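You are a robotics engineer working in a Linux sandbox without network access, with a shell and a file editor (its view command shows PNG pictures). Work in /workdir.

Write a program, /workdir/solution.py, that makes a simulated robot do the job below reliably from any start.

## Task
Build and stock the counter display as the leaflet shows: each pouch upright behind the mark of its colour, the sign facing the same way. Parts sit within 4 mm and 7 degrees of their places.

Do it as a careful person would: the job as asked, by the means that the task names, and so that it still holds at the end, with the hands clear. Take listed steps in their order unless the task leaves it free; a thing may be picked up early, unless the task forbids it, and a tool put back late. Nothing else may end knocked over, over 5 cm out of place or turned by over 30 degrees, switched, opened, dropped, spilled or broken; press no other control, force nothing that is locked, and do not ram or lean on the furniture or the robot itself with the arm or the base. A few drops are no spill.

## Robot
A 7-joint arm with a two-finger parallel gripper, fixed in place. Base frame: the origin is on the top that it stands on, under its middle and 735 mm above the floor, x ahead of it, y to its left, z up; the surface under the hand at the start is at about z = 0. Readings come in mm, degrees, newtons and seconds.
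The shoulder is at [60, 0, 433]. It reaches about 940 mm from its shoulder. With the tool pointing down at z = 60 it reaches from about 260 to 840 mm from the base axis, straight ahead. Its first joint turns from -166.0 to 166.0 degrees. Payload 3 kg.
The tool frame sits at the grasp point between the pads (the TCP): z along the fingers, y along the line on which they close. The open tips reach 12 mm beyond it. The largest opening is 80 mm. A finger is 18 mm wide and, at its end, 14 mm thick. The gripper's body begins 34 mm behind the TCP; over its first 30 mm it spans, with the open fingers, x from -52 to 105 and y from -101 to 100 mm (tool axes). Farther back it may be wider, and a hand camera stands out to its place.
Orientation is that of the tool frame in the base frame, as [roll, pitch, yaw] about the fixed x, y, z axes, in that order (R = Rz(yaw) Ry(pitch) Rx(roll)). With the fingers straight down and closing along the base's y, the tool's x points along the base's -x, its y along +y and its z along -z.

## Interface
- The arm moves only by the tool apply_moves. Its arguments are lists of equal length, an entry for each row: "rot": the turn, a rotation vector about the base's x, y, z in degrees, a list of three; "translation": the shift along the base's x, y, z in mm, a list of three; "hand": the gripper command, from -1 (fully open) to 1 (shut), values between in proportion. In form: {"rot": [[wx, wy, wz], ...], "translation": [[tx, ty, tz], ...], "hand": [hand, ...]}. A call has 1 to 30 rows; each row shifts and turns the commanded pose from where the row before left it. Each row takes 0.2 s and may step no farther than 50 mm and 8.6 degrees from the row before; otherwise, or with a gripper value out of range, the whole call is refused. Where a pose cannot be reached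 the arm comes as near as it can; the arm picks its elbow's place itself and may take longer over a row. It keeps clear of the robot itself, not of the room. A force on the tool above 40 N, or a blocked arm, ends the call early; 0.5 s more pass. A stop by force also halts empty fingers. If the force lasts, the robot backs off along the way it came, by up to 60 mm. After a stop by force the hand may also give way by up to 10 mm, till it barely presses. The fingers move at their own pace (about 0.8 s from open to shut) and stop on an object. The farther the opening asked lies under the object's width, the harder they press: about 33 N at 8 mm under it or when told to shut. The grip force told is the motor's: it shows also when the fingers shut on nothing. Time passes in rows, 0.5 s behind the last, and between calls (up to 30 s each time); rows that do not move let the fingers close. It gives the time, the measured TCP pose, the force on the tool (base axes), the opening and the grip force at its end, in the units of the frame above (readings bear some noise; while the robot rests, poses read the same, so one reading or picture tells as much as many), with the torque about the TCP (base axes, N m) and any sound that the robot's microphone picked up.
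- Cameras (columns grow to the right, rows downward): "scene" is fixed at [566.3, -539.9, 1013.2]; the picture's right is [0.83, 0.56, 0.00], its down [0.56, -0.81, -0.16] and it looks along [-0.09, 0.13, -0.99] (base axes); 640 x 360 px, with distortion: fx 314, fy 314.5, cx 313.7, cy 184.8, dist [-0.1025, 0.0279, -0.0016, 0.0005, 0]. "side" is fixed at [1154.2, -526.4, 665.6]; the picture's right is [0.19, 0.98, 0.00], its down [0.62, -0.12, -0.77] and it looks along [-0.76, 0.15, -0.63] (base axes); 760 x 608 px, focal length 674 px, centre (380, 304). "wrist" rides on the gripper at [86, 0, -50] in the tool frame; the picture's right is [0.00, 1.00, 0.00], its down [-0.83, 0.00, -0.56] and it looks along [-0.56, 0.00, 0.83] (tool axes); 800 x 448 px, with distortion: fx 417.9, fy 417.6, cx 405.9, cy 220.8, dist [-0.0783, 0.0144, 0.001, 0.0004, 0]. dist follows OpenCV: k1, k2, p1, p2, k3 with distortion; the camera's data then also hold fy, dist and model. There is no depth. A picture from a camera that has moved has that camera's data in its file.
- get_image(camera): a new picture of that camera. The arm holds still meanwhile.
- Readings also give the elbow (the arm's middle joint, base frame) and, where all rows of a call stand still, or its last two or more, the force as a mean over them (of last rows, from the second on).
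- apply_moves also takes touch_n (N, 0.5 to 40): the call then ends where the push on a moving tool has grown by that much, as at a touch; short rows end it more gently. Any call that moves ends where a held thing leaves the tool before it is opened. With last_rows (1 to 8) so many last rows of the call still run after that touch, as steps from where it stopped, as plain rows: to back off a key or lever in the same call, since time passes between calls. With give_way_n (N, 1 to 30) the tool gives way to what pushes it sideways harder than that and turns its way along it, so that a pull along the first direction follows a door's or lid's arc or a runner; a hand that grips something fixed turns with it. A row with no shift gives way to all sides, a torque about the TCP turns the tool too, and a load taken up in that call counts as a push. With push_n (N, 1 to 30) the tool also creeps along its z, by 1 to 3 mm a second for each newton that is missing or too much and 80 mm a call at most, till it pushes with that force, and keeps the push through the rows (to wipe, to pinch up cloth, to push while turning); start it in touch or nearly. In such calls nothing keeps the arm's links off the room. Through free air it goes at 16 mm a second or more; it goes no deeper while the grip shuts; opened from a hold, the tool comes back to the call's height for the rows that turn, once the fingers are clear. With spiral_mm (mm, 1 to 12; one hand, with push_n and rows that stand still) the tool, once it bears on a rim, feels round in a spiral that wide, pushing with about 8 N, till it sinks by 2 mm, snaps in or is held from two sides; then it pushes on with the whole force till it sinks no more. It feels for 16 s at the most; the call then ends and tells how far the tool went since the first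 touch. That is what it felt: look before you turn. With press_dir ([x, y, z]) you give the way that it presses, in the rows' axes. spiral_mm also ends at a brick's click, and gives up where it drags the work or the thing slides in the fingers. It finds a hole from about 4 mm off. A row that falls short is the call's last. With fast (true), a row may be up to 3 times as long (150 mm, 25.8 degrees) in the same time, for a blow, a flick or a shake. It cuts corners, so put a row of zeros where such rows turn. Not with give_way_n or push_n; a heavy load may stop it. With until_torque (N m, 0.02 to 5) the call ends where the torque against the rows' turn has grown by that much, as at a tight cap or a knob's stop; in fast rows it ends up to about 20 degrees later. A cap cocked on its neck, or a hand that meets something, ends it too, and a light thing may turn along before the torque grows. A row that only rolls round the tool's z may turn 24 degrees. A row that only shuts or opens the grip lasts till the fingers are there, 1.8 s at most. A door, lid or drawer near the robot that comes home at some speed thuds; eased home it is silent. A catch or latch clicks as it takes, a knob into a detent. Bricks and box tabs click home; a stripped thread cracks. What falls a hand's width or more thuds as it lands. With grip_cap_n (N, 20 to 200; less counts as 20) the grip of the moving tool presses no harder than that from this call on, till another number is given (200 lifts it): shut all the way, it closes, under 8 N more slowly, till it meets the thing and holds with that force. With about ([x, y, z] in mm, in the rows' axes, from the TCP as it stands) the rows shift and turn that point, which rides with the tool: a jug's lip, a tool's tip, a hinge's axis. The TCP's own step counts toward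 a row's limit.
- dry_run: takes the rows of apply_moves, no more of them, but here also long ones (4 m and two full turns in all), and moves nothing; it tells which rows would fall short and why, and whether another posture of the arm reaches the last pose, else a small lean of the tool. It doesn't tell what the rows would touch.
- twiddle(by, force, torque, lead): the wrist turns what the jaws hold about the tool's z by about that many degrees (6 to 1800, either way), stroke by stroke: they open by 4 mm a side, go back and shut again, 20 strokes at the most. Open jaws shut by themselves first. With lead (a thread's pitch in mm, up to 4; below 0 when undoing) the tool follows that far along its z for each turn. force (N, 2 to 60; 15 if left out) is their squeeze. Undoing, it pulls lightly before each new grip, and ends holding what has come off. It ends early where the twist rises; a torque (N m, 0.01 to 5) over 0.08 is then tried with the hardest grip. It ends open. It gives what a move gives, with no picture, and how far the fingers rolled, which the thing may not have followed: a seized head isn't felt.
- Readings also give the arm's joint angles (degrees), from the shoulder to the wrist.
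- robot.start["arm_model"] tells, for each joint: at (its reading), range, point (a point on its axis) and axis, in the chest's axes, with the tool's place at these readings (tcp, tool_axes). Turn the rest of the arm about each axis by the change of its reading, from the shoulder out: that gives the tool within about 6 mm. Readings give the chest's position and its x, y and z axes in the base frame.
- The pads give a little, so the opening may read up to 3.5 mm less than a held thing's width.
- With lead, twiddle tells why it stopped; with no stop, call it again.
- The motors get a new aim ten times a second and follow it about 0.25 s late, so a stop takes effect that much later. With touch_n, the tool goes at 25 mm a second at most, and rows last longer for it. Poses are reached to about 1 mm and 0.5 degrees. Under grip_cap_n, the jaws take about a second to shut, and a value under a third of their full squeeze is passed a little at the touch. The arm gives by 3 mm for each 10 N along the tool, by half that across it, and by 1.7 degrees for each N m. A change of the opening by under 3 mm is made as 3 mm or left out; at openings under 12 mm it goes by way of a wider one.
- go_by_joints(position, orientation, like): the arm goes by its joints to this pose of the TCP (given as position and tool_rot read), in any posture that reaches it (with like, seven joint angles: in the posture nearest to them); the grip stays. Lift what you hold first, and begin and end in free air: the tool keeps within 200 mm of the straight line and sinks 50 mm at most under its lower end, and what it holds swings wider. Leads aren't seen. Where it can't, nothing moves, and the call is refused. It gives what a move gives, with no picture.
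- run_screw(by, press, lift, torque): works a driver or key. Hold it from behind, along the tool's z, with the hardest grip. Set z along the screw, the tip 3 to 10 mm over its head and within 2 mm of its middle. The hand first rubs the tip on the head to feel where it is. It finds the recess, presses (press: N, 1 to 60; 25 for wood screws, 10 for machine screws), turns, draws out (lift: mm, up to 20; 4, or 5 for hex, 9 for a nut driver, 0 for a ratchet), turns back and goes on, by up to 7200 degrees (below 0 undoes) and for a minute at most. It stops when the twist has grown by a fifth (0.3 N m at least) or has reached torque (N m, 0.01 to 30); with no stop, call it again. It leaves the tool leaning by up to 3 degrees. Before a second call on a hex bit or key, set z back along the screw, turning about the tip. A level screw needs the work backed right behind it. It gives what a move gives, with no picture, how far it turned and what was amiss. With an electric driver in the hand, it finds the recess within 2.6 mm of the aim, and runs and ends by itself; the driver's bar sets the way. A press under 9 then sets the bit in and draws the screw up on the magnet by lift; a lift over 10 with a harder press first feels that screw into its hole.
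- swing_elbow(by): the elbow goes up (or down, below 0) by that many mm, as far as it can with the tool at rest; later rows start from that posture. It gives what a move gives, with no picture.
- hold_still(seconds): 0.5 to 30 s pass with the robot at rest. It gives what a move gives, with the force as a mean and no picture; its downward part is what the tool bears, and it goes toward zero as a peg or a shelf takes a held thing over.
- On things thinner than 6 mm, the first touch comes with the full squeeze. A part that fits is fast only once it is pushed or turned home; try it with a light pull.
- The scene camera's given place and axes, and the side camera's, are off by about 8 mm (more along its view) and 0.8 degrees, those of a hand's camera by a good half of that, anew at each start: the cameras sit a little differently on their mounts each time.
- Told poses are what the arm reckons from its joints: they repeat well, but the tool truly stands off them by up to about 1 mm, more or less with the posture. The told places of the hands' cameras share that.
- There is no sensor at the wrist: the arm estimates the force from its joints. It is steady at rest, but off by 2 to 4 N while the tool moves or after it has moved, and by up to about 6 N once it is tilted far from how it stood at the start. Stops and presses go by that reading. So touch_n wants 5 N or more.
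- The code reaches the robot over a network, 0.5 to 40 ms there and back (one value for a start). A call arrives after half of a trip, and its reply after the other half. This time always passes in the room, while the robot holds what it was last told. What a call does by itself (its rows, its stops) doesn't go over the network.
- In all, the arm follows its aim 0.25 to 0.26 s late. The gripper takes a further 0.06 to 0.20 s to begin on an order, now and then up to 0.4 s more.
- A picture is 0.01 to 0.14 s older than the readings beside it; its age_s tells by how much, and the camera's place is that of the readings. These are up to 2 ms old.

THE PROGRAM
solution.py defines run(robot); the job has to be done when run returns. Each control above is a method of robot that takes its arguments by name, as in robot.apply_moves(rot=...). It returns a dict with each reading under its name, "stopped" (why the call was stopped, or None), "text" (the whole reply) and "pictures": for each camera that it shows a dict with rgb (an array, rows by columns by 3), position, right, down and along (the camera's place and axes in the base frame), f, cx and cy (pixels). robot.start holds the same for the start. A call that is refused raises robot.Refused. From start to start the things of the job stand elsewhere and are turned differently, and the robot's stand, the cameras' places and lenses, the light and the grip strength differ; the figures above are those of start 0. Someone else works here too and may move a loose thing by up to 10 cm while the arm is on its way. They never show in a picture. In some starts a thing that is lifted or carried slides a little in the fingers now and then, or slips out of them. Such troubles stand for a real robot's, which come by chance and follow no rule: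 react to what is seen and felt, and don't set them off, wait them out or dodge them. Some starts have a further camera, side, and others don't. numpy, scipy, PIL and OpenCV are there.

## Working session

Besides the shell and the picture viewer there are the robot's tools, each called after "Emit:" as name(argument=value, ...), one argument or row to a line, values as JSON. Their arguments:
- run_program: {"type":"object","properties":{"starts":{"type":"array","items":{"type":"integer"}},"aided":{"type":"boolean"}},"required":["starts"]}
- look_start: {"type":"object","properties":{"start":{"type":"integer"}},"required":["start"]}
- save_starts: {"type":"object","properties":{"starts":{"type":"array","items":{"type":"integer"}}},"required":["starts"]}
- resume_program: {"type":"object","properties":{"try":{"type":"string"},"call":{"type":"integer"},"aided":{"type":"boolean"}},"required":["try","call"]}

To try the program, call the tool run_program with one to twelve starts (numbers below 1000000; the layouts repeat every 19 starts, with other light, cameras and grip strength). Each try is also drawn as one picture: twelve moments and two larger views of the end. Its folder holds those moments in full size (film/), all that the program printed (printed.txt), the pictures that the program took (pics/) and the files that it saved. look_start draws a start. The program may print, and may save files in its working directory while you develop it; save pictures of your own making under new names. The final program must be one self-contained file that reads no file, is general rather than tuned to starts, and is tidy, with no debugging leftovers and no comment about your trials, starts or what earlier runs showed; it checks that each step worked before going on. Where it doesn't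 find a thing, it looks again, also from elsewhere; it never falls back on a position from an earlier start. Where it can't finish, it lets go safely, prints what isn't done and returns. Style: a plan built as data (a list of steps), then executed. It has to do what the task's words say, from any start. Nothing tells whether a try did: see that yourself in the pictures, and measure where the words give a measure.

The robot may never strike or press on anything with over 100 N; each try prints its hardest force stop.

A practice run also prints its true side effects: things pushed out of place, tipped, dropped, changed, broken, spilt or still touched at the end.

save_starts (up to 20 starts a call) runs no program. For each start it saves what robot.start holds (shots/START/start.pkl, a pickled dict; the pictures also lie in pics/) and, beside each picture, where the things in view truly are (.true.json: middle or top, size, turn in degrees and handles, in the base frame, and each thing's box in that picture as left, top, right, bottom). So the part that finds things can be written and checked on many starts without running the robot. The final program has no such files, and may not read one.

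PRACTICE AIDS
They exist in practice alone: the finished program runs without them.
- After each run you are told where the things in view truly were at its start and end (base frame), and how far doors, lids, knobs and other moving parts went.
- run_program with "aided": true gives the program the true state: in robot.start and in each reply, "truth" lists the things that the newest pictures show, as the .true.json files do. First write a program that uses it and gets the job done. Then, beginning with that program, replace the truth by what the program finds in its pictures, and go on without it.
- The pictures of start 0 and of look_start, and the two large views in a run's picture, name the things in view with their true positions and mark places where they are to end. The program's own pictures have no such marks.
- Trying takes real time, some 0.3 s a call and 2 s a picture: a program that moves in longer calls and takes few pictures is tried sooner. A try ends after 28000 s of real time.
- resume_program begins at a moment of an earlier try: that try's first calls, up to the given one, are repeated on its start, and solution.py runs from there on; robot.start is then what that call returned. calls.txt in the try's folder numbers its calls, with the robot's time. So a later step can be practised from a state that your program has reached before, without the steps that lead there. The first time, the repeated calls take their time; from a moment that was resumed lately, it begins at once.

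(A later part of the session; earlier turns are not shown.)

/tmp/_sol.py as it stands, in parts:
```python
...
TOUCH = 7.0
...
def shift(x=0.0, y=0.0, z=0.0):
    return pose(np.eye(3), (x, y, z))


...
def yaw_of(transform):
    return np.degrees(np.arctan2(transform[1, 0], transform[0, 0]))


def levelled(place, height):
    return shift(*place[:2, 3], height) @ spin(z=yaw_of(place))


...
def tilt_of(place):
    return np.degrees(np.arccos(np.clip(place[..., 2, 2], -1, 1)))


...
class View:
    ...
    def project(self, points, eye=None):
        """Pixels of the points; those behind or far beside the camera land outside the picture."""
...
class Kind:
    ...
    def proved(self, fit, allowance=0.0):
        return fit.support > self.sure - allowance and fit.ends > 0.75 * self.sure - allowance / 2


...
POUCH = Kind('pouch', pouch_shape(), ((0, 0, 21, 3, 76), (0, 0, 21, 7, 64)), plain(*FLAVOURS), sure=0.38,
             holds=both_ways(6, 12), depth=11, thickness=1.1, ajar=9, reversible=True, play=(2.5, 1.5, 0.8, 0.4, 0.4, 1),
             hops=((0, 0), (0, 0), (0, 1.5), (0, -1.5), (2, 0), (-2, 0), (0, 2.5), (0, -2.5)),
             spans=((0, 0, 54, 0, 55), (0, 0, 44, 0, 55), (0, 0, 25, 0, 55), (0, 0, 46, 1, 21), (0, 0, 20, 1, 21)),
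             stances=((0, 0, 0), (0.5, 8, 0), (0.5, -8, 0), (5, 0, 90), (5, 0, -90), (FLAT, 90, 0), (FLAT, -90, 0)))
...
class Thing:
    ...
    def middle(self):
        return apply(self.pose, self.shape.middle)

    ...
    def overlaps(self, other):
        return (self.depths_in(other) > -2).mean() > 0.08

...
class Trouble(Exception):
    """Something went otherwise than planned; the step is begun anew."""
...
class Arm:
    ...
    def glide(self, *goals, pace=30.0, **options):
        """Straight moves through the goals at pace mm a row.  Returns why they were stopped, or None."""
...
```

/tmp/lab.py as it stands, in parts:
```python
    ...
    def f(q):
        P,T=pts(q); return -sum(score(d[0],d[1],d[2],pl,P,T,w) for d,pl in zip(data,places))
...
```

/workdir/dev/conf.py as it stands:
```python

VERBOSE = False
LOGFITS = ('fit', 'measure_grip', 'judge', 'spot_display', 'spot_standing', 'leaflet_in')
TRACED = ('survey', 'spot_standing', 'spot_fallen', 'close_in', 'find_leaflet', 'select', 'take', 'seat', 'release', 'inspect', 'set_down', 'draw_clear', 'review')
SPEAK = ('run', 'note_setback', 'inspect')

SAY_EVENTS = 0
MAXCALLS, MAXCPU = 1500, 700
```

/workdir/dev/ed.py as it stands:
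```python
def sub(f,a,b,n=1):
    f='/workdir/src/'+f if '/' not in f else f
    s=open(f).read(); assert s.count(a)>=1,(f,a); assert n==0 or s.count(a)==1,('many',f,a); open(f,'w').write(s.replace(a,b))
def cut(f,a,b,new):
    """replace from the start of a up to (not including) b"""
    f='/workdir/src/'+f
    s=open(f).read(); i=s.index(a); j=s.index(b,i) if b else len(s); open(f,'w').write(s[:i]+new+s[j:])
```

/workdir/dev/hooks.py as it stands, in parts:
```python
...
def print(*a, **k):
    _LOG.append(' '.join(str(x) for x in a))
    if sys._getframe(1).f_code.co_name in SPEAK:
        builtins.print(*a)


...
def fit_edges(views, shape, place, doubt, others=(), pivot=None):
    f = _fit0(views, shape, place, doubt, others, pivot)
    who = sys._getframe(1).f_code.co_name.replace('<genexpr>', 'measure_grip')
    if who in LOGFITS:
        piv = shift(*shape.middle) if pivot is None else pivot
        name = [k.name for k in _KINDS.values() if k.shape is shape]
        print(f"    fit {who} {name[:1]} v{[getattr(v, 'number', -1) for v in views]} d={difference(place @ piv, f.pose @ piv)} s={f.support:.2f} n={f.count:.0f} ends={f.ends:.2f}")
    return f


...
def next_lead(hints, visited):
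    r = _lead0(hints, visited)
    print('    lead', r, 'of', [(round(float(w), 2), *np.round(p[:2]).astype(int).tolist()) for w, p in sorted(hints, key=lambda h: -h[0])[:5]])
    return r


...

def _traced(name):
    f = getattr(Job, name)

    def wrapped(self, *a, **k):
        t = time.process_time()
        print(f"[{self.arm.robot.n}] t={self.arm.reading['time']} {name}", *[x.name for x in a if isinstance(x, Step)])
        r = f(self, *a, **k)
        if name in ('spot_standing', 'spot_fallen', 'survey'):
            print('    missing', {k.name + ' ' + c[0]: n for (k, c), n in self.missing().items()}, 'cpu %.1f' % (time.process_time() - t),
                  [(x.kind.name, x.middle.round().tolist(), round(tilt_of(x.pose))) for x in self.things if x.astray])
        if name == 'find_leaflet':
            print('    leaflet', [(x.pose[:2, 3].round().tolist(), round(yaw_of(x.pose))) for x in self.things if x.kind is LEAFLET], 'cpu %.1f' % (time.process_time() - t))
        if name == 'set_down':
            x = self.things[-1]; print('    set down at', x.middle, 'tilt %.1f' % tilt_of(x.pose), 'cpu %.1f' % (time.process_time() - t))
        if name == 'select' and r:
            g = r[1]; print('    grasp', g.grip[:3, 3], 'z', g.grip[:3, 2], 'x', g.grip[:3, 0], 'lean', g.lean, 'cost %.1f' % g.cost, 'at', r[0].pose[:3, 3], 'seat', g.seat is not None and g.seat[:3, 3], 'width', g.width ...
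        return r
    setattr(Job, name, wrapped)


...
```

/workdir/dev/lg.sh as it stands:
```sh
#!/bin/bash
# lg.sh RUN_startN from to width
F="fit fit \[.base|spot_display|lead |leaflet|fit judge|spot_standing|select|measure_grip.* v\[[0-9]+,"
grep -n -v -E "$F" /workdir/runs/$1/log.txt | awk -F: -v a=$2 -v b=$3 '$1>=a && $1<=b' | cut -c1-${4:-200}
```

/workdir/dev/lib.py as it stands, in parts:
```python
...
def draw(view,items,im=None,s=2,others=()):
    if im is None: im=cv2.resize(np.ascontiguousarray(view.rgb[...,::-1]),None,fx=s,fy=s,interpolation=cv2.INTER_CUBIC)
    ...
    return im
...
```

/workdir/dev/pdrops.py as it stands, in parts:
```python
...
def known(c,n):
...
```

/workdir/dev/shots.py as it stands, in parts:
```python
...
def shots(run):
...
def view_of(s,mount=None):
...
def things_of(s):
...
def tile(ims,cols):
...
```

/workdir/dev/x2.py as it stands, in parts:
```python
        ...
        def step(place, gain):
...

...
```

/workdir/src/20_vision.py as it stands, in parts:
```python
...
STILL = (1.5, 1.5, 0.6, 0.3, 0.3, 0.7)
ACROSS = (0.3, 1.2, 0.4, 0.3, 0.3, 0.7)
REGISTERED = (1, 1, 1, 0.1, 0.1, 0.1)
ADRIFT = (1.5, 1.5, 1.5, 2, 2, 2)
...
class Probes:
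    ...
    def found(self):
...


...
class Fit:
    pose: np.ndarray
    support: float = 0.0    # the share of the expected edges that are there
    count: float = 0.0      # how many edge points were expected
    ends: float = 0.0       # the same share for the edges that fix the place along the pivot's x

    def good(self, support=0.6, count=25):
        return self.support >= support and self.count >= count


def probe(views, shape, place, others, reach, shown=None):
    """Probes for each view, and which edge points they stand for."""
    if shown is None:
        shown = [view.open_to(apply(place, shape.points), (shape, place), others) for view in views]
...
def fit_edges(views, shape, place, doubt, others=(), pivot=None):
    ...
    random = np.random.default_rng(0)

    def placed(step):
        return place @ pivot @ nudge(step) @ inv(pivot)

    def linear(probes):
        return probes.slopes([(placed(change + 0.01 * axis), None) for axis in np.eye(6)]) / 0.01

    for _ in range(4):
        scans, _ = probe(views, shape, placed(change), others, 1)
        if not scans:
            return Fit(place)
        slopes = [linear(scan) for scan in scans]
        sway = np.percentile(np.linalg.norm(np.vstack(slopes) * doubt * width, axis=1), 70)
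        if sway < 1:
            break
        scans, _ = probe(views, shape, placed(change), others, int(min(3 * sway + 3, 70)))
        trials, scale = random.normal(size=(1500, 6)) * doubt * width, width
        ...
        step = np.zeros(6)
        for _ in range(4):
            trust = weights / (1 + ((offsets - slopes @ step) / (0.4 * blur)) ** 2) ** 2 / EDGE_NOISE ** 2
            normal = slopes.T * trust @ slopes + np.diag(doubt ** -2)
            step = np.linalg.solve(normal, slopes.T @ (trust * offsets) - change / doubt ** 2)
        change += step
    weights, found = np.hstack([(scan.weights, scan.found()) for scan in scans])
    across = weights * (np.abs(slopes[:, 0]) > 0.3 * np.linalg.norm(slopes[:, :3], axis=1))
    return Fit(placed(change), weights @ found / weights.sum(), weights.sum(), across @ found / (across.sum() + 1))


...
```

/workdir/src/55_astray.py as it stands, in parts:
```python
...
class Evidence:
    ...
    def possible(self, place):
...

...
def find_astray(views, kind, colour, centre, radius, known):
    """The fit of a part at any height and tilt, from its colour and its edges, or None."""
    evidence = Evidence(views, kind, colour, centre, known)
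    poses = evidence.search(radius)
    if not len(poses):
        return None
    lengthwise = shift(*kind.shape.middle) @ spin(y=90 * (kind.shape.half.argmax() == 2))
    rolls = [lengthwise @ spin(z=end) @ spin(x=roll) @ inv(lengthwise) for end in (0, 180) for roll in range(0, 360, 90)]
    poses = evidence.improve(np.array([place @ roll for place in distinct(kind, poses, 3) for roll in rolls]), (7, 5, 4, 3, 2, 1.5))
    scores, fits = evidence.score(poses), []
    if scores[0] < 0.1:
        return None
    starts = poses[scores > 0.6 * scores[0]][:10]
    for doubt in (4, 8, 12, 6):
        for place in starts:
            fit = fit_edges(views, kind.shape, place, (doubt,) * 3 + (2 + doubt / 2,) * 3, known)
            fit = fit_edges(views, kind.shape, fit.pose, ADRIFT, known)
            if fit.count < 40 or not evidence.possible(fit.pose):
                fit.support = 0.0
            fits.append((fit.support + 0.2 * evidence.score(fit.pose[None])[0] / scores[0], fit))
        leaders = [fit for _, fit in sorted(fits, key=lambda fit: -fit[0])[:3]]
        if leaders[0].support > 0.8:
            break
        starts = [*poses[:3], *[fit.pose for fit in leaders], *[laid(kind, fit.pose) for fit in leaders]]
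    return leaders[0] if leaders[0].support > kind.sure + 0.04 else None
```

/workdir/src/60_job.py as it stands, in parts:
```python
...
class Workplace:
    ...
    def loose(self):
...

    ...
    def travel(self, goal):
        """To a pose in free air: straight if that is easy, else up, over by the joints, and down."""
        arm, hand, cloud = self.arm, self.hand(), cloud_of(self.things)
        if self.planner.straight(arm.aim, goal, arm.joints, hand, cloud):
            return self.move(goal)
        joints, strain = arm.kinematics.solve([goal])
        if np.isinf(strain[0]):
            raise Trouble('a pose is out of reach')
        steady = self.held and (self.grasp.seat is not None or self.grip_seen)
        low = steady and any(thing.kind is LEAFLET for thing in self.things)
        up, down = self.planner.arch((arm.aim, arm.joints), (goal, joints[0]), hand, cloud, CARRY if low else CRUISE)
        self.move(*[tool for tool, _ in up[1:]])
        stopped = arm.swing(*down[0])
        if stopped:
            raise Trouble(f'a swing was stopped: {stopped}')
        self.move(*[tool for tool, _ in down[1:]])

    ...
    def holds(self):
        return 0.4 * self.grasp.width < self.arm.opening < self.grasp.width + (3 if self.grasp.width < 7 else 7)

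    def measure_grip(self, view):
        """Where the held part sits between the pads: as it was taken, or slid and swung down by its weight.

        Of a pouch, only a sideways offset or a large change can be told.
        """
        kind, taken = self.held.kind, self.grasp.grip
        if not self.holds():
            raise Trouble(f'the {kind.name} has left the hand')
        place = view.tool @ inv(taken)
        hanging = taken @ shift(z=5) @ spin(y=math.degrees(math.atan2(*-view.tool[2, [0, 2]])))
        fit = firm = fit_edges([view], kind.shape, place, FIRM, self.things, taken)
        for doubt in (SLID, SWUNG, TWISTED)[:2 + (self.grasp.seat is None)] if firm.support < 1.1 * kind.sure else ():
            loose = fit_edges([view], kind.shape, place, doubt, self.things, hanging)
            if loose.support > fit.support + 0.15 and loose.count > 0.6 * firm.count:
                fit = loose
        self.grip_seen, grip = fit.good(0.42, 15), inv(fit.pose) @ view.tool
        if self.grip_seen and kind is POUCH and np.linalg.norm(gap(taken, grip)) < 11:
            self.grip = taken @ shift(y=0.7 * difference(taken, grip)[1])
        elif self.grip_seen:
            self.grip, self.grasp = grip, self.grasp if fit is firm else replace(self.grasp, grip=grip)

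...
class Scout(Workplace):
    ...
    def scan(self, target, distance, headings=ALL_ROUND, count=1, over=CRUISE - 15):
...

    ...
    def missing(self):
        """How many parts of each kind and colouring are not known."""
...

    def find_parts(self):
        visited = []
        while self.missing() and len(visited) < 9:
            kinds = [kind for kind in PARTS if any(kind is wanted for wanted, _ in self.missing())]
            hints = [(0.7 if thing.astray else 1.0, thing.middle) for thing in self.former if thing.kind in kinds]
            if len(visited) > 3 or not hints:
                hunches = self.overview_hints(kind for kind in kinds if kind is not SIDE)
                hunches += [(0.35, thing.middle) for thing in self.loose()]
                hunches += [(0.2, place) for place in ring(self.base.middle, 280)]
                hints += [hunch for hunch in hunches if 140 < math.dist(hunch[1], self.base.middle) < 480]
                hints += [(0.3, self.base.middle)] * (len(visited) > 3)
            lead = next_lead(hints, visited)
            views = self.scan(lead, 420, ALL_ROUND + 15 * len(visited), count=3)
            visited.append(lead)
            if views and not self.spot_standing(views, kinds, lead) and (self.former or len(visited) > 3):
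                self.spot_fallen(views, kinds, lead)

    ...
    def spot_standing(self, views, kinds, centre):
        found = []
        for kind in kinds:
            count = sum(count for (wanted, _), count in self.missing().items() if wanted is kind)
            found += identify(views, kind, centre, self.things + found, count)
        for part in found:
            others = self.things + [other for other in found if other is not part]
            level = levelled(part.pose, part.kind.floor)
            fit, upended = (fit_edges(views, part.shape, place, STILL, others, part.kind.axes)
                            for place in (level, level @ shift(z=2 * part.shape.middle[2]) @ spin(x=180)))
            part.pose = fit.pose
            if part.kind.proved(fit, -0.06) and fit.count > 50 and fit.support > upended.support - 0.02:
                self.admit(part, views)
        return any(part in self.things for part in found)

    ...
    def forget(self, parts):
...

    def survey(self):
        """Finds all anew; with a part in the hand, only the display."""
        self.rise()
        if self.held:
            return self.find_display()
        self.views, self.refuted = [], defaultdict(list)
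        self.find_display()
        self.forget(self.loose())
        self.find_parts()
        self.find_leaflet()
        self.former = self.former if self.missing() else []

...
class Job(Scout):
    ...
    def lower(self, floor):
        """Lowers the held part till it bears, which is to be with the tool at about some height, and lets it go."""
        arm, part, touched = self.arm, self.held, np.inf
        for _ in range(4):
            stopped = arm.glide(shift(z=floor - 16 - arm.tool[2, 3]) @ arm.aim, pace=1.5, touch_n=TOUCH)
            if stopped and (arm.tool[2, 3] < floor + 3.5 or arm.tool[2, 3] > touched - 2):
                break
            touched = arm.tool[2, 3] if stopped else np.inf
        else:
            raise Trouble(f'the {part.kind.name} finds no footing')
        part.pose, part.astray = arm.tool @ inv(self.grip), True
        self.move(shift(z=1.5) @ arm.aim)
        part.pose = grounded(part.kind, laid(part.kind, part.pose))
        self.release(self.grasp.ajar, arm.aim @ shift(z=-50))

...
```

View /tmp/v.png

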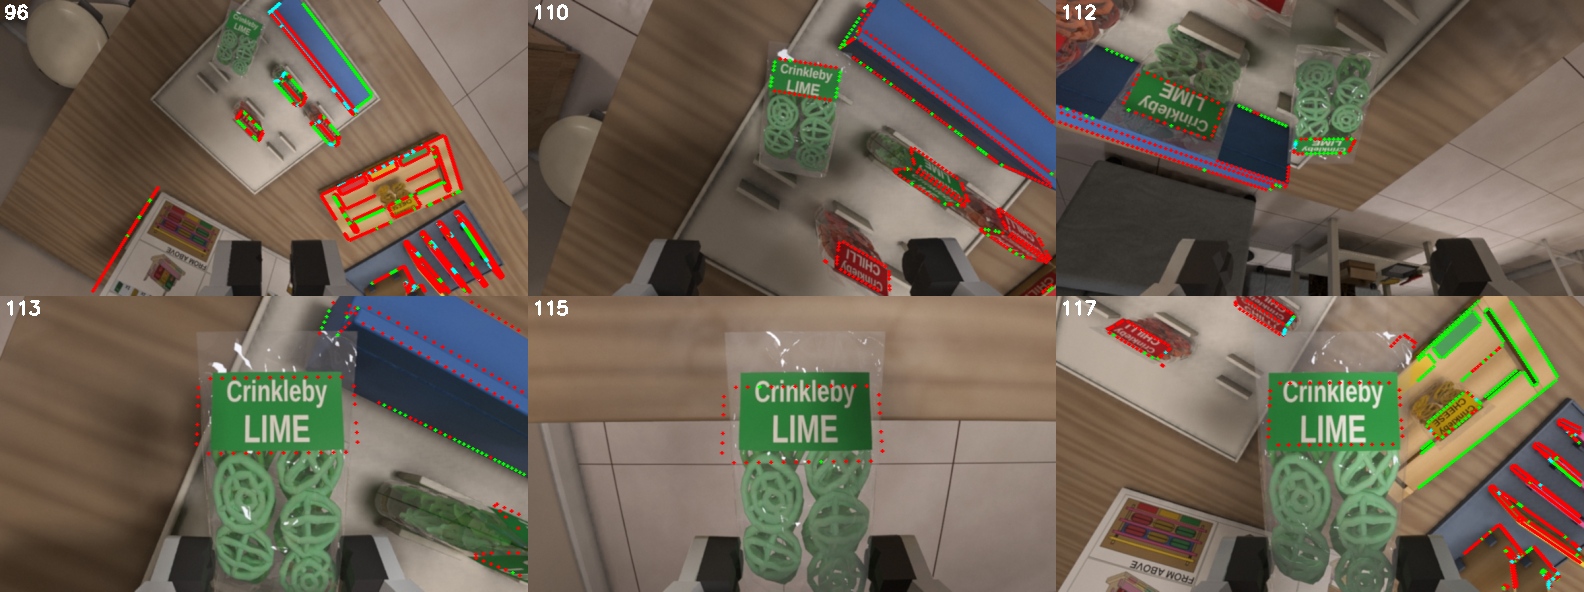

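```bash
cd /workdir; python3 - <<'E'
import sys; sys.path.insert(0,'/workdir/dev')
from shots import *
S=shots('36/10')
for t in things_of(S[110]): print(t.kind.name,t.colours and t.colours[0],t.middle.round(),round(yaw_of(t.pose)),round(tilt_of(t.pose)),t.step and t.step.name)
T=[t for t in things_of(S[110]) if t.kind is POUCH and t.colours[0]=='yellow' and not t.step]
ims=[]
for n in (96,97,98):
    v=view_of(S[n]); im=draw(v,[(T[0].shape,T[0].pose)],None,2); p=v.project(T[0].middle)*2
    ims.append(cv2.getRectSubPix(im,(400,300),tuple(map(float,p))))
cv2.imwrite('/tmp/v.png',tile(ims,3))
E
dev/lg.sh 036_start2 55 420 190 | grep -v -E "missing.*(side|rail|sign)|  held|measure_grip"
```

```text
base green [ 411. -417.   12.] 75 0 None
pouch yellow [ 435. -421.   69.] 75 0 front middle pouch
pouch red [ 619. -415.   53.] 177 0 None
pouch red [ 704. -340.   52.] 176 0 None
step block blue [ 695. -484.   37.] -4 0 None
sign yellow [ 155. -354.   40.] -4 0 None
rail pink [ 149. -434.   24.] 176 0 None
rail pink [ 146. -474.   24.] 176 0 None
rail pink [ 152. -394.   24.] 176 0 None
side card [ 111. -258.   91.] -4 0 None
side card [ 201. -264.   90.] -4 0 None
pouch green [ 699. -420.   52.] 176 0 None
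pouch yellow [ 504. -433.   52.] 78 0 None
pouch green [ 790. -413.   38.] 20 76 None
leaflet None [494. -41. 133.] 9 0 None
57:Setback: injected front middle pouch
58:[91] t=203.7 survey
59:EVENT     moved v24 call 95 chilli pouch [521.0, -395.0, 15.0] yaw -69.0 tilt 99 from [602.0, -354.0, 52.0] yaw -6.0
60:EVENT     moved v24 call 95 cheese pouch [655.0, -335.0, 52.0] yaw 16.0 tilt 26 from [611.0, -275.0, 52.0] yaw -6.0
96:    missing {'pouch yellow': 1, 'pouch green': 1, 'pouch red': 1} cpu 19.3 []
103:    missing {'pouch yellow': 1, 'pouch red': 1} cpu 4.5 []
108:    missing {'pouch yellow': 1, 'pouch red': 1} cpu 4.3 []
109:[140] t=324.3 spot_fallen
110:[140] t=324.3 close_in
111:[159] t=364.9 close_in
112:    missing {} cpu 36.3 [('pouch', [654.0, -336.0, 52.0], 26), ('pouch', [521.0, -396.0, 14.0], 98)]
116:    missing {} cpu 87.8 [('pouch', [654.0, -336.0, 52.0], 26), ('pouch', [521.0, -396.0, 14.0], 98)]
118:    grasp [12.    0.   97.64] z [-0.14  0.   -0.99] x [-0.99  0.    0.14] lean -5 cost 16.6 at [ 648.64 -316.68   11.02] seat [  0.  -24.3  24. ] width 1.1 cpu 3.3
119:[179] t=422.0 take front middle pouch
120:    fit fit ['pouch'] v[47, 48, 49] d=[ 0.39 -0.63 -0.75 -1.95 -1.56 -0.58] s=0.64 n=114 ends=0.62
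121:    fit fit ['pouch'] v[47, 48, 49] d=[-0.24  0.36 -0.91  1.35  0.99 -0.26] s=0.64 n=127 ends=0.79
122:    fit fit ['pouch'] v[47, 48, 49] d=[-0.01  0.21  0.13  0.54 -0.2   0.22] s=0.66 n=99 ends=0.87
123:    fit fit ['pouch'] v[50] d=[ 0.03  0.43 -0.02  0.09  0.01 -0.02] s=0.59 n=57 ends=0.68
124:Setback: the fingers did not get the pouch
125:[204] t=481.4 survey
126:EVENT     moved v51 call 208 lime pouch [682.0, -360.0, 52.0] yaw -2.0 tilt 0 from [682.0, -363.0, 52.0] yaw -6.0
127:EVENT     moved v51 call 208 cheese pouch [653.0, -333.0, 52.0] yaw 16.0 tilt 27 from [655.0, -335.0, 52.0] yaw 16.0
128:EVENT     moved v51 call 208 cheese pouch [610.0, -272.0, 52.0] yaw -6.0 tilt 0 from [611.0, -275.0, 52.0] yaw -6.0
129:EVENT     moved v51 call 208 chilli pouch [690.0, -280.0, 52.0] yaw -6.0 tilt 0 from [690.0, -283.0, 52.0] yaw -6.0
130:EVENT     moved v51 call 208 lime pouch [770.0, -289.0, 52.0] yaw -6.0 tilt 0 from [770.0, -292.0, 52.0] yaw -6.0
131:EVENT     moved v51 call 208 pouch tray [686.0, -315.0, 13.0] yaw -6.0 tilt 0 from [687.0, -318.0, 13.0] yaw -6.0
167:    missing {'pouch yellow': 1, 'pouch red': 1} cpu 20.4 []
172:    missing {'pouch yellow': 1, 'pouch red': 1} cpu 4.4 []
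173:[244] t=585.9 spot_fallen
174:[244] t=585.9 close_in
175:[263] t=626.5 close_in
176:    missing {} cpu 37.1 [('pouch', [653.0, -333.0, 51.0], 28), ('pouch', [521.0, -395.0, 14.0], 98)]
180:    missing {} cpu 82.9 [('pouch', [653.0, -333.0, 51.0], 28), ('pouch', [521.0, -395.0, 14.0], 98)]
182:    grasp [-12.   0.  99.] z [ 0.37  0.   -0.93] x [-0.93  0.   -0.37] lean 5 cost 21.1 at [ 649.34 -312.27   10.19] seat [  0.  -24.3  24. ] width 1.1 cpu 4.8
183:[283] t=682.9 take front middle pouch
184:    fit fit ['pouch'] v[71, 72, 73] d=[-0.76  0.19  1.28  1.45  2.33  0.83] s=0.58 n=113 ends=0.57
185:    fit fit ['pouch'] v[71, 72, 73] d=[-0.92  0.41  1.18  2.11  2.69  0.83] s=0.54 n=113 ends=0.49
186:    fit fit ['pouch'] v[71, 72, 73] d=[ 0.12  0.02 -0.75 -0.34 -0.32 -0.72] s=0.82 n=67 ends=0.68
187:    fit fit ['pouch'] v[74] d=[-0.01 -0.04 -0.16 -0.08  0.05 -0.51] s=0.44 n=64 ends=0.75
188:Setback: the fingers did not get the pouch
189:[307] t=745.5 survey
190:EVENT     moved v75 call 311 cheese pouch [653.0, -332.0, 51.0] yaw 20.0 tilt 30 from [653.0, -333.0, 52.0] yaw 16.0
224:    missing {'pouch yellow': 1, 'pouch green': 1, 'pouch red': 1} cpu 22.5 []
231:    missing {'pouch red': 1} cpu 5.8 []
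234:    missing {'pouch red': 1} cpu 4.1 []
235:[356] t=872.5 spot_fallen
236:[356] t=872.5 close_in
237:    missing {} cpu 13.2 [('pouch', [521.0, -395.0, 14.0], 98)]
241:    missing {} cpu 69.3 [('pouch', [521.0, -395.0, 14.0], 98)]
244:    grasp [ 6.    0.   94.14] z [ 0.14 -0.   -0.99] x [ 0.99 -0.    0.14] lean 0 cost 2.9 at [ 609.12 -273.27    6.07] seat [  0.  -24.3  24. ] width 1.1 cpu 0.9
245:[375] t=915.3 take front middle pouch
246:    fit fit ['pouch'] v[94, 95] d=[-0.01 -0.47 -0.4  -0.01 -0.05  0.34] s=0.74 n=69 ends=0.91
247:    fit fit ['pouch'] v[96] d=[ 0.25  0.05 -0.26 -0.09  0.14 -0.38] s=0.66 n=62 ends=0.85
250:[397] t=961.5 seat front middle pouch
260:[411] t=985.3 release
261:[413] t=987.8 inspect
268:    grasp [ 0.  0. 93.] z [-0.  0. -1.] x [ 1. -0. -0.] lean 0 cost 1.7 at [ 680.26 -361.87    5.6 ] seat [-59.1 -24.3  24. ] width 1.1 cpu 1.0
269:[423] t=1002.1 take front left pouch
270:    fit fit ['pouch'] v[103, 104] d=[-0.31 -1.03 -0.72  0.02 -0.06 -0.36] s=0.81 n=58 ends=0.84
271:    fit fit ['pouch'] v[105] d=[ 0.14 -0.35 -0.15 -0.01  0.08 -0.23] s=0.47 n=72 ends=0.36
273:EVENT     moved v106 call 445 cheese pouch [646.0, -324.0, 51.0] yaw -4.0 tilt 29 from [653.0, -332.0, 51.0] yaw 20.0
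275:Setback: injected front left pouch low
276:[450] t=1043.4 survey
277:EVENT     moved v107 call 454 lime pouch [725.0, -388.0, 33.0] yaw -96.0 tilt 90 from [682.0, -363.0, 52.0] yaw -6.0
278:EVENT     moved v107 call 454 cheese pouch [651.0, -333.0, 29.0] yaw -6.0 tilt 90 from [653.0, -332.0, 51.0] yaw 20.0
310:    missing {'pouch yellow': 1, 'pouch green': 1, 'pouch red': 1} cpu 21.6 []
313:    missing {'pouch yellow': 1, 'pouch green': 1, 'pouch red': 1} cpu 4.1 []
314:[490] t=1146.3 spot_fallen
315:[490] t=1146.3 close_in
316:[509] t=1187.8 close_in
317:[527] t=1233.8 close_in
318:    missing {} cpu 63.7 [('pouch', [650.0, -333.0, 28.0], 90), ('pouch', [723.0, -389.0, 34.0], 91), ('pouch', [521.0, -395.0, 14.0], 98)]
322:    missing {} cpu 113.6 [('pouch', [650.0, -333.0, 28.0], 90), ('pouch', [723.0, -389.0, 34.0], 91), ('pouch', [521.0, -395.0, 14.0], 98)]
323:[547] t=1298.2 review
331:    grasp [ 0.  0. 93.] z [ 0.  0. -1.] x [-1.  0. -0.] lean 0 cost 3.1 at [ 768.63 -289.53    5.85] seat [-59.1 -24.3  24. ] width 1.1 cpu 0.4
332:[557] t=1337.0 take front left pouch
333:    fit fit ['pouch'] v[134, 135] d=[-0.01  0.09 -0.47  0.02 -0.02  0.03] s=0.75 n=69 ends=0.85
334:    fit fit ['pouch'] v[136] d=[-0.16 -0.02 -0.11  0.06 -0.09  0.32] s=0.50 n=72 ends=0.20
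337:[577] t=1384.5 seat front left pouch
347:[591] t=1412.4 release
348:[593] t=1414.8 inspect
354:    grasp [ 0.    7.   53.76] z [-0.   -1.    0.03] x [0.   0.03 1.  ] lean 0.0 cost 6.1 at [ 562.33 -376.84   20.9 ] seat False width 55 cpu 1.1
355:[603] t=1435.5 take front right pouch
356:    fit fit ['pouch'] v[143, 144, 145] d=[ 0.03 -0.29  0.11  0.28 -0.17  0.22] s=0.81 n=98 ends=0.81
357:    fit fit ['pouch'] v[143, 144, 145] d=[ 0.05 -0.33  0.11  0.18 -0.21  0.24] s=0.80 n=98 ends=0.85
358:    fit fit ['pouch'] v[143, 144, 145] d=[-0.34  0.45 -0.45 -0.22  0.68  0.18] s=0.76 n=51 ends=0.94
364:[628] t=1486.7 set_down front right pouch
369:  [639] apply_moves t=1508.3 p=[-106.6, -312.8, 57.2] F=[1.4, -1.2, 2.4] o=44.4 j=[-116, 66, -2, 90, 3, 108, -1] stop=stopped in row 8: the force on the tool changed by as much a []
370:[640] t=1509.0 release
371:    set down at [-103.37 -307.91   46.  ] tilt 0.0 cpu 5.6
373:    grasp [ 0.  0. 93.] z [-0.  0. -1.] x [ 1. -0. -0.] lean 0 cost 1.7 at [-103.38 -307.93    0.  ] seat [ 59.1 -24.3  24. ] width 1.1 cpu 0.4
374:[642] t=1511.9 take front right pouch
375:EVENT     moved v149 call 648 chilli pouch [-106.0, -316.0, 46.0] yaw 150.0 tilt 0 from [521.0, -395.0, 15.0] yaw -69.0
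376:    fit fit ['pouch'] v[149, 150, 151] d=[-1.21  2.61  1.53 -2.04 -0.46  0.55] s=0.31 n=131 ends=0.23
377:    fit fit ['pouch'] v[149, 150, 151] d=[-0.91  9.22 -1.1   2.11  0.47 -0.69] s=0.68 n=137 ends=0.70
378:    fit fit ['pouch'] v[149, 150, 151] d=[ 0.1   0.   -0.03  0.05 -0.16  0.23] s=0.73 n=102 ends=0.77
380:    grasp [ 0.  0. 93.] z [-0.  0. -1.] x [ 1. -0. -0.] lean 0 cost 1.7 at [-107.91 -317.96   -1.09] seat [ 59.1 -24.3  24. ] width 1.1 cpu 0.4
381:[658] t=1542.7 take front right pouch
382:    fit fit ['pouch'] v[152, 153, 154] d=[ 0.07  0.35  0.61  0.27 -0.23  0.25] s=0.69 n=131 ends=0.75
383:    fit fit ['pouch'] v[152, 153, 154] d=[ 0.09  0.46  0.59  0.5  -0.26  0.19] s=0.68 n=131 ends=0.74
384:    fit fit ['pouch'] v[152, 153, 154] d=[ 0.04 -0.21 -0.09 -0.4  -0.13 -0.21] s=0.75 n=93 ends=0.68
385:    fit fit ['pouch'] v[155] d=[-0.04 -0.15  0.04 -0.04 -0.03  0.47] s=0.40 n=72 ends=0.60
388:Setback: injected front right pouch
389:[690] t=1598.5 survey
390:EVENT     moved v157 call 694 chilli pouch [-70.0, -332.0, 11.0] yaw 143.0 tilt 90 from [-106.0, -316.0, 46.0] yaw 150.0
420:t.go_by_joints(position=goal[:3, 3].tolist(), orientation=angles.tolist(),
```

View /tmp/v.png

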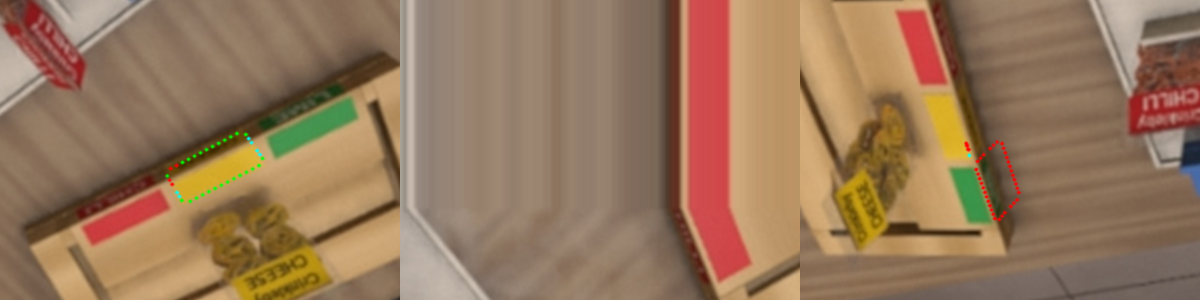

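```bash
cd /workdir; python3 dev/shots.py 36/2 3 0.66 1 47 48 50 71 73 74; grep -n -A8 -E "^19[6-9] " runs/036_start2/calls.txt | head -12; ls runs/036_start2 runs/036_start2/film
```

```text
196:196 471.7 s apply_moves
197:197 473.9 s go_by_joints
198:198 476.2 s apply_moves
199:199 477.3 s hold_still
200-200 477.3 s get_image
201-201 478.1 s apply_moves
202-202 479.5 s apply_moves
203-203 480.4 s apply_moves
204-204 481.4 s apply_moves
205-205 484.1 s apply_moves
206-206 491.9 s go_by_joints
207-207 492.9 s hold_still
runs/036_start2:
calls.txt
film
film.png
log.txt
pics
printed.txt
shots.pkl
solution.py

runs/036_start2/film:
00_0s.png
01_35s.png
02_69s.png
03_149s.png
04_215s.png
05_359s.png
06_520s.png
07_740s.png
08_987s.png
09_1223s.png
10_1428s.png
11_1659s.png
```

View /tmp/v.png

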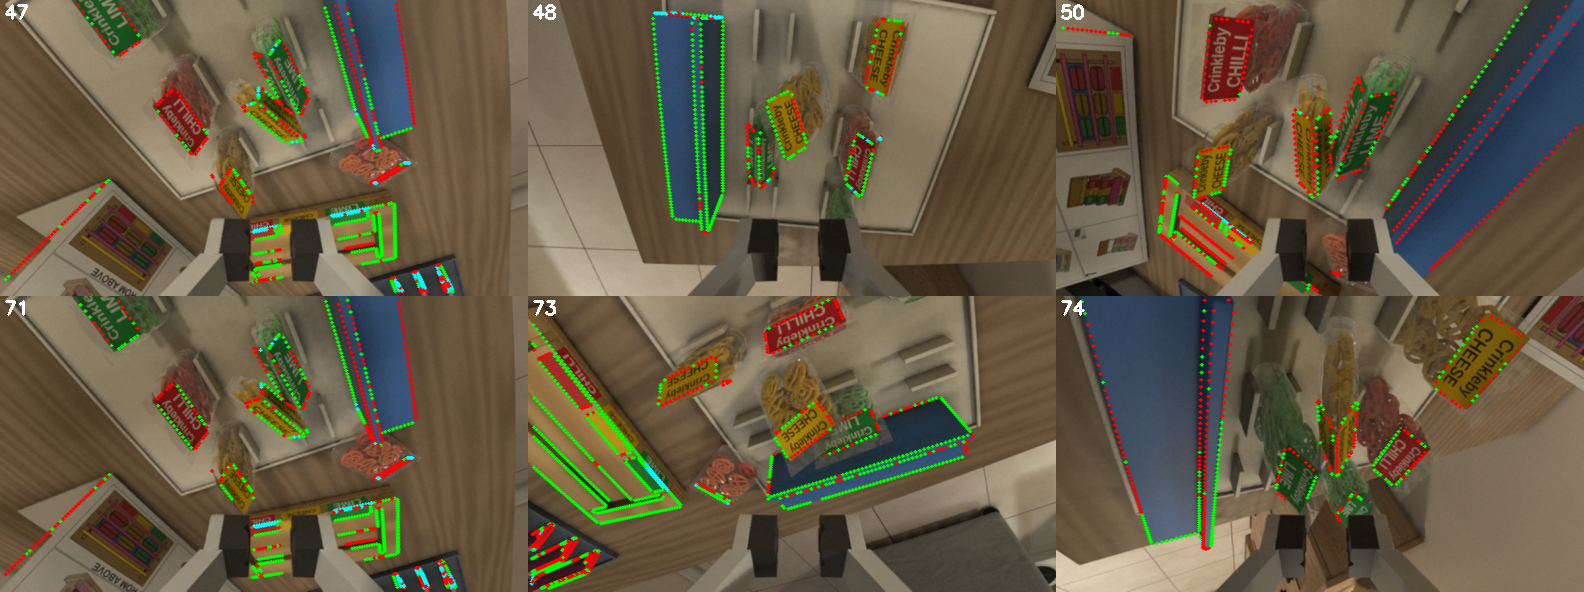

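```bash
cd /workdir; python3 - <<'E'
import sys; sys.path.insert(0,'/workdir/dev')
from ed import *
sub('60_job.py','''        Of a pouch, only a sideways offset or a large change can be told.
        """
        kind, taken = self.held.kind, self.grasp.grip
        if not self.holds():
            raise Trouble(f'the {kind.name} has left the hand')
''','''        Of a pouch, only a sideways offset or a large change can be told, and nothing while its body is squeezed.
        """
        kind, taken = self.held.kind, self.grasp.grip
        if not self.holds():
            raise Trouble(f'the {kind.name} has left the hand')
        if kind is POUCH and self.grasp.seat is None:
            return
''')
sub('60_job.py','''steady = self.held and (self.grasp.seat is not None or self.grip_seen)''','''steady = self.held and (self.grasp.seat is not None or self.grip_seen or self.held.kind is POUCH)''')
sub('60_job.py','''        return 0.4 * self.grasp.width < self.arm.opening < self.grasp.width + (3 if self.grasp.width < 7 else 7)''',
'''        return 0.4 * self.grasp.width < self.arm.opening < self.grasp.width + (7 if self.held.astray else 3)''')
cut('60_job.py','''        for _ in range(4):
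            stopped = arm.glide(shift(z=floor''','''        part.pose, part.astray = arm.tool @ inv(self.grip)''','''        for beyond in (16, 24, 32, 40):
            stopped = arm.glide(shift(z=floor - beyond - arm.tool[2, 3]) @ arm.aim, pace=1.5, touch_n=TOUCH)
            if stopped and (arm.tool[2, 3] < floor + 3.5 or arm.tool[2, 3] > touched - 2):
                break
            touched = arm.tool[2, 3] if stopped else np.inf
''')
sub('20_vision.py','''that fix the place along the pivot's x
''','''that fix the place along the pivot's x
    witnesses: int = 0      # in how many views some of its edges are there
''')
sub('20_vision.py','''    return Fit(placed(change), weights @ found / weights.sum(), weights.sum(), across @ found / (across.sum() + 1))''',
'''    return Fit(placed(change), weights @ found / weights.sum(), weights.sum(), across @ found / (across.sum() + 1),
               sum(scan.weights @ scan.found() > 2 + 0.2 * scan.weights.sum() for scan in scans))''')
sub('55_astray.py','if fit.count < 40 or not','if fit.count < 40 or fit.witnesses < 2 or not')
sub('60_job.py','''            if part.kind.proved(fit, -0.06) and fit.count > 50 and fit.support > upended.support - 0.02:''',
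'''            if part.kind.proved(fit, -0.06) and fit.ample() and fit.support > upended.support - 0.02:''')
sub('20_vision.py','''        return self.support >= support and self.count >= count
''','''        return self.support >= support and self.count >= count

    def ample(self):
        """Whether it rests on enough to tell of a part that was not known to be there."""
        return self.count > 45 and self.witnesses > 1
''')
sub('55_astray.py','if fit.count < 40 or fit.witnesses < 2 or not evidence.possible(fit.pose):','if not (fit.ample() and evidence.possible(fit.pose)):')
sub('60_job.py','''    def find_parts(self):''','''    def recall_parts(self):
        """Takes note of the parts that are still where they were last known."""
        unseen = self.former[::-1]
        while unseen:
            lead = next_lead([(1, part.middle) for part in unseen], [])
            near = [part for part in unseen if math.dist(part.middle, lead) < 200]
            unseen = [part for part in unseen if part not in near]
            views = self.scan(lead, 420, count=3)
            for part in near:
                others = self.things + [other for other in near if not part.overlaps(other)]
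                place = part.pose if part.astray else levelled(part.pose, part.kind.floor)
                fit = fit_edges(views, part.shape, place, ADRIFT if part.astray else NUDGED, others, part.kind.axes)
                if part.kind.proved(fit, -0.06 * (part.kind is POUCH)) and fit.ample() and self.missing()[part.kind, part.colours]:
                    part.pose = fit.pose
                    if not any(part.overlaps(other) for other in self.things if other.kind is part.kind):
                        self.things.append(part)
                        self.former.remove(part)

    def find_parts(self):''')
sub('20_vision.py','''ACROSS =''','''NUDGED = (2.5, 2.5, 0.6, 0.3, 0.3, 1)
ACROSS =''')
sub('60_job.py','''        self.forget(self.loose())
''','''        self.forget(self.loose())
        self.recall_parts()
''')
sub('/workdir/dev/hooks.py',"replace('<genexpr>', 'measure_grip')","replace('<genexpr>', 'spot_standing')")
sub('/workdir/dev/hooks.py',"n={f.count:.0f} ends={f.ends:.2f}","n={f.count:.0f} ends={f.ends:.2f} w={f.witnesses}")
sub('/workdir/dev/hooks.py',"('spot_standing', 'spot_fallen', 'survey')","('spot_standing', 'spot_fallen', 'survey', 'recall_parts')")
sub('/workdir/dev/hooks.py',"def _traced(name):","""_setback0 = Job.note_setback


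def _setback(self, trouble):
    _setback0(self, trouble)
    print('    at setback: opening', self.arm.opening, 'tool', self.arm.tool[:3, 3], 'call', self.arm.robot.n)


Job.note_setback = _setback


def _traced(name):""")
sub('/workdir/dev/conf.py',"'close_in',","'close_in', 'recall_parts',")
sub('/workdir/dev/conf.py',"'spot_standing', 'leaflet_in')","'spot_standing', 'leaflet_in', 'recall_parts')")
E
grep -n "def forget" -A4 src/60_job.py; grep -n "forget(" src/60_job.py; dev/lg.sh 036_start4 55 420 170 | grep -v -E "missing.*(side|rail|sign)|  held|measure_grip|fit fit"
```

```text
298:    def forget(self, parts):
299-        self.former += parts
300-        self.things = [thing for thing in self.things if thing not in parts]
301-
302-    def survey(self):
298:    def forget(self, parts):
309:        self.forget(self.loose())
576:            self.forget([part])
91:    missing {} cpu 14.3 []
95:    missing {} cpu 34.9 []
98:    grasp [ 0.  0. 93.] z [ 0.  0. -1.] x [-1.  0. -0.] lean 0 cost 1.7 at [150.35 350.92   5.87] seat [  0.  -24.3  24. ] width 1.1 cpu 0.7
99:[109] t=230.7 take front middle pouch
104:[129] t=280.9 seat front middle pouch
114:[143] t=305.0 release
115:[145] t=307.4 inspect
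122:    grasp [ 0.  0. 93.] z [-0.  0. -1.] x [ 1. -0. -0.] lean 0 cost 1.7 at [ -9.13 344.4    6.42] seat [-59.1 -24.3  24. ] width 1.1 cpu 0.7
123:[155] t=321.0 take front left pouch
128:Setback: injected front left pouch
129:[182] t=362.6 survey
130:EVENT     moved v42 call 186 lime pouch [-639.0, 308.0, -707.0] yaw 160.0 tilt 90 from [-8.0, 344.0, 52.0] yaw -178.0
169:    missing {'pouch green': 1} cpu 7.8 []
172:    missing {'pouch green': 1} cpu 3.5 []
173:[233] t=483.2 spot_fallen
174:[233] t=483.2 close_in
175:    missing {'pouch green': 1} cpu 0.5 []
178:    missing {'pouch green': 1} cpu 4.6 []
179:[243] t=505.2 spot_fallen
180:[243] t=505.2 close_in
181:    missing {'pouch green': 1} cpu 0.7 []
184:    missing {'pouch green': 1} cpu 3.9 []
185:[253] t=527.5 spot_fallen
186:[253] t=527.5 close_in
187:    missing {'pouch green': 1} cpu 0.6 []
190:    missing {'pouch green': 1} cpu 3.7 []
191:[263] t=547.7 spot_fallen
192:[263] t=547.7 close_in
193:    missing {'pouch green': 1} cpu 0.6 []
196:    missing {'pouch green': 1} cpu 5.1 []
197:[273] t=571.6 spot_fallen
198:[273] t=571.6 close_in
199:    missing {'pouch green': 1} cpu 0.8 []
202:    missing {'pouch green': 1} cpu 4.5 []
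203:[283] t=592.1 spot_fallen
204:[283] t=592.1 close_in
205:    missing {'pouch green': 1} cpu 0.6 []
209:    missing {'pouch green': 1} cpu 94.1 []
210:[283] t=592.1 review
218:    grasp [ 0.  0. 93.] z [ 0.  0. -1.] x [-1.  0. -0.] lean 0 cost 1.7 at [ 66.98 427.13   6.24] seat [-59.1 -24.3  24. ] width 1.1 cpu 0.4
219:[292] t=625.3 take front left pouch
224:[312] t=659.8 seat front left pouch
231:  [324] apply_moves t=683.7 p=[432.5, 318.1, 117.2] F=[0.1, 1.3, 0.5] o=0.9 j=[53, 29, -10, 136, 17, 16, -70] stop=stopped in row 2: the force on the tool changed by 
237:[326] t=684.8 release
238:[328] t=687.7 inspect
245:    grasp [ 0.  0. 93.] z [ 0.  0. -1.] x [-1.  0. -0.] lean 0 cost 1.7 at [ 70.46 347.37   6.61] seat [ 59.1 -24.3  24. ] width 1.1 cpu 0.7
246:[338] t=701.4 take front right pouch
251:Setback: injected front right pouch
252:[365] t=743.9 survey
253:EVENT     moved v93 call 369 chilli pouch [127.0, 367.0, 36.0] yaw 151.0 tilt 106 from [72.0, 347.0, 52.0] yaw -178.0
283:    missing {'pouch green': 1, 'pouch red': 1} cpu 20.2 []
286:    missing {'pouch green': 1, 'pouch red': 1} cpu 4.1 []
287:[405] t=843.5 spot_fallen
288:[405] t=843.5 close_in
289:[405] t=843.5 close_in
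290:    missing {'pouch green': 1} cpu 15.6 [('pouch', [126.0, 368.0, 36.0], 105)]
293:    missing {'pouch green': 1} cpu 3.5 [('pouch', [126.0, 368.0, 36.0], 105)]
294:[434] t=912.0 spot_fallen
295:[434] t=912.0 close_in
296:    missing {'pouch green': 1} cpu 0.5 [('pouch', [126.0, 368.0, 36.0], 105)]
299:    missing {'pouch green': 1} cpu 4.7 [('pouch', [126.0, 368.0, 36.0], 105)]
300:[444] t=934.0 spot_fallen
301:[444] t=934.0 close_in
302:    missing {'pouch green': 1} cpu 0.7 [('pouch', [126.0, 368.0, 36.0], 105)]
305:    missing {'pouch green': 1} cpu 4.9 [('pouch', [126.0, 368.0, 36.0], 105)]
306:[454] t=958.9 spot_fallen
307:[454] t=958.9 close_in
308:    missing {'pouch green': 1} cpu 0.7 [('pouch', [126.0, 368.0, 36.0], 105)]
311:    missing {'pouch green': 1} cpu 3.8 [('pouch', [126.0, 368.0, 36.0], 105)]
312:[464] t=981.1 spot_fallen
313:[464] t=981.1 close_in
314:    missing {'pouch green': 1} cpu 0.6 [('pouch', [126.0, 368.0, 36.0], 105)]
317:    missing {'pouch green': 1} cpu 6.0 [('pouch', [126.0, 368.0, 36.0], 105)]
318:[474] t=1001.2 spot_fallen
319:[474] t=1001.2 close_in
320:    missing {'pouch green': 1} cpu 0.8 [('pouch', [126.0, 368.0, 36.0], 105)]
323:    missing {'pouch green': 1} cpu 7.2 [('pouch', [126.0, 368.0, 36.0], 105)]
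324:[484] t=1027.9 spot_fallen
325:[484] t=1027.9 close_in
326:    missing {'pouch green': 1} cpu 1.1 [('pouch', [126.0, 368.0, 36.0], 105)]
330:    missing {'pouch green': 1} cpu 116.3 [('pouch', [126.0, 368.0, 36.0], 105)]
331:[484] t=1027.9 review
339:    grasp [ 1.17  6.62 53.77] z [-0.17 -0.98  0.03] x [0.   0.03 1.  ] lean 0.0 cost 13.1 at [143.07 409.05  48.4 ] seat False width 55 cpu 1.6
340:[493] t=1066.6 take front right pouch
349:[517] t=1112.5 set_down front right pouch
355:Setback: a swing was stopped: it found no way there; nothing moved
356:[525] t=1124.2 survey
378:    missing {'pouch green': 1, 'pouch red': 1} cpu 3.2 []
379:[535] t=1141.0 set_down front right pouch
390:  [543] apply_moves t=1165.3 p=[276.1, 517.4, 18.6] F=[1.2, 0.7, 3.1] o=43.8 j=[69, 50, -1, 112, -20, 24, -123] stop=stopped in row 18: the force on the tool changed 
391:[544] t=1166.0 release
392:    set down at [269.36 513.53  10.5 ] tilt 90.0 cpu 9.8
394:    grasp [ 0.    6.49 56.62] z [-0.   -0.93 -0.37] x [-0.   -0.37  0.93] lean 0.0 cost 2.9 at [229.44 490.67  10.5 ] seat False width 55 cpu 0.6
395:[546] t=1168.7 take front right pouch
396:EVENT     moved v145 call 549 chilli pouch [270.0, 512.0, 11.0] yaw -61.0 tilt 90 from [149.0, 430.0, 52.0] yaw -178.0
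405:[569] t=1210.3 set_down front right pouch
416:  [581] apply_moves t=1234.5 p=[269.3, 278.4, 59.0] F=[4.1, 0.8, 3.9] o=43.8 j=[66, 47, -2, 119, -22, 72, -7] stop=stopped in row 9: the force on the tool changed by 
417:[582] t=1235.2 release
418:    set down at [269.31 273.43  46.  ] tilt 0.0 cpu 6.8
420:    grasp [ 0.  0. 93.] z [-0.  0. -1.] x [ 1. -0. -0.] lean 0 cost 1.7 at [269.31 273.45   0.  ] seat [ 59.1 -24.3  24. ] width 1.1 cpu 0.8
```

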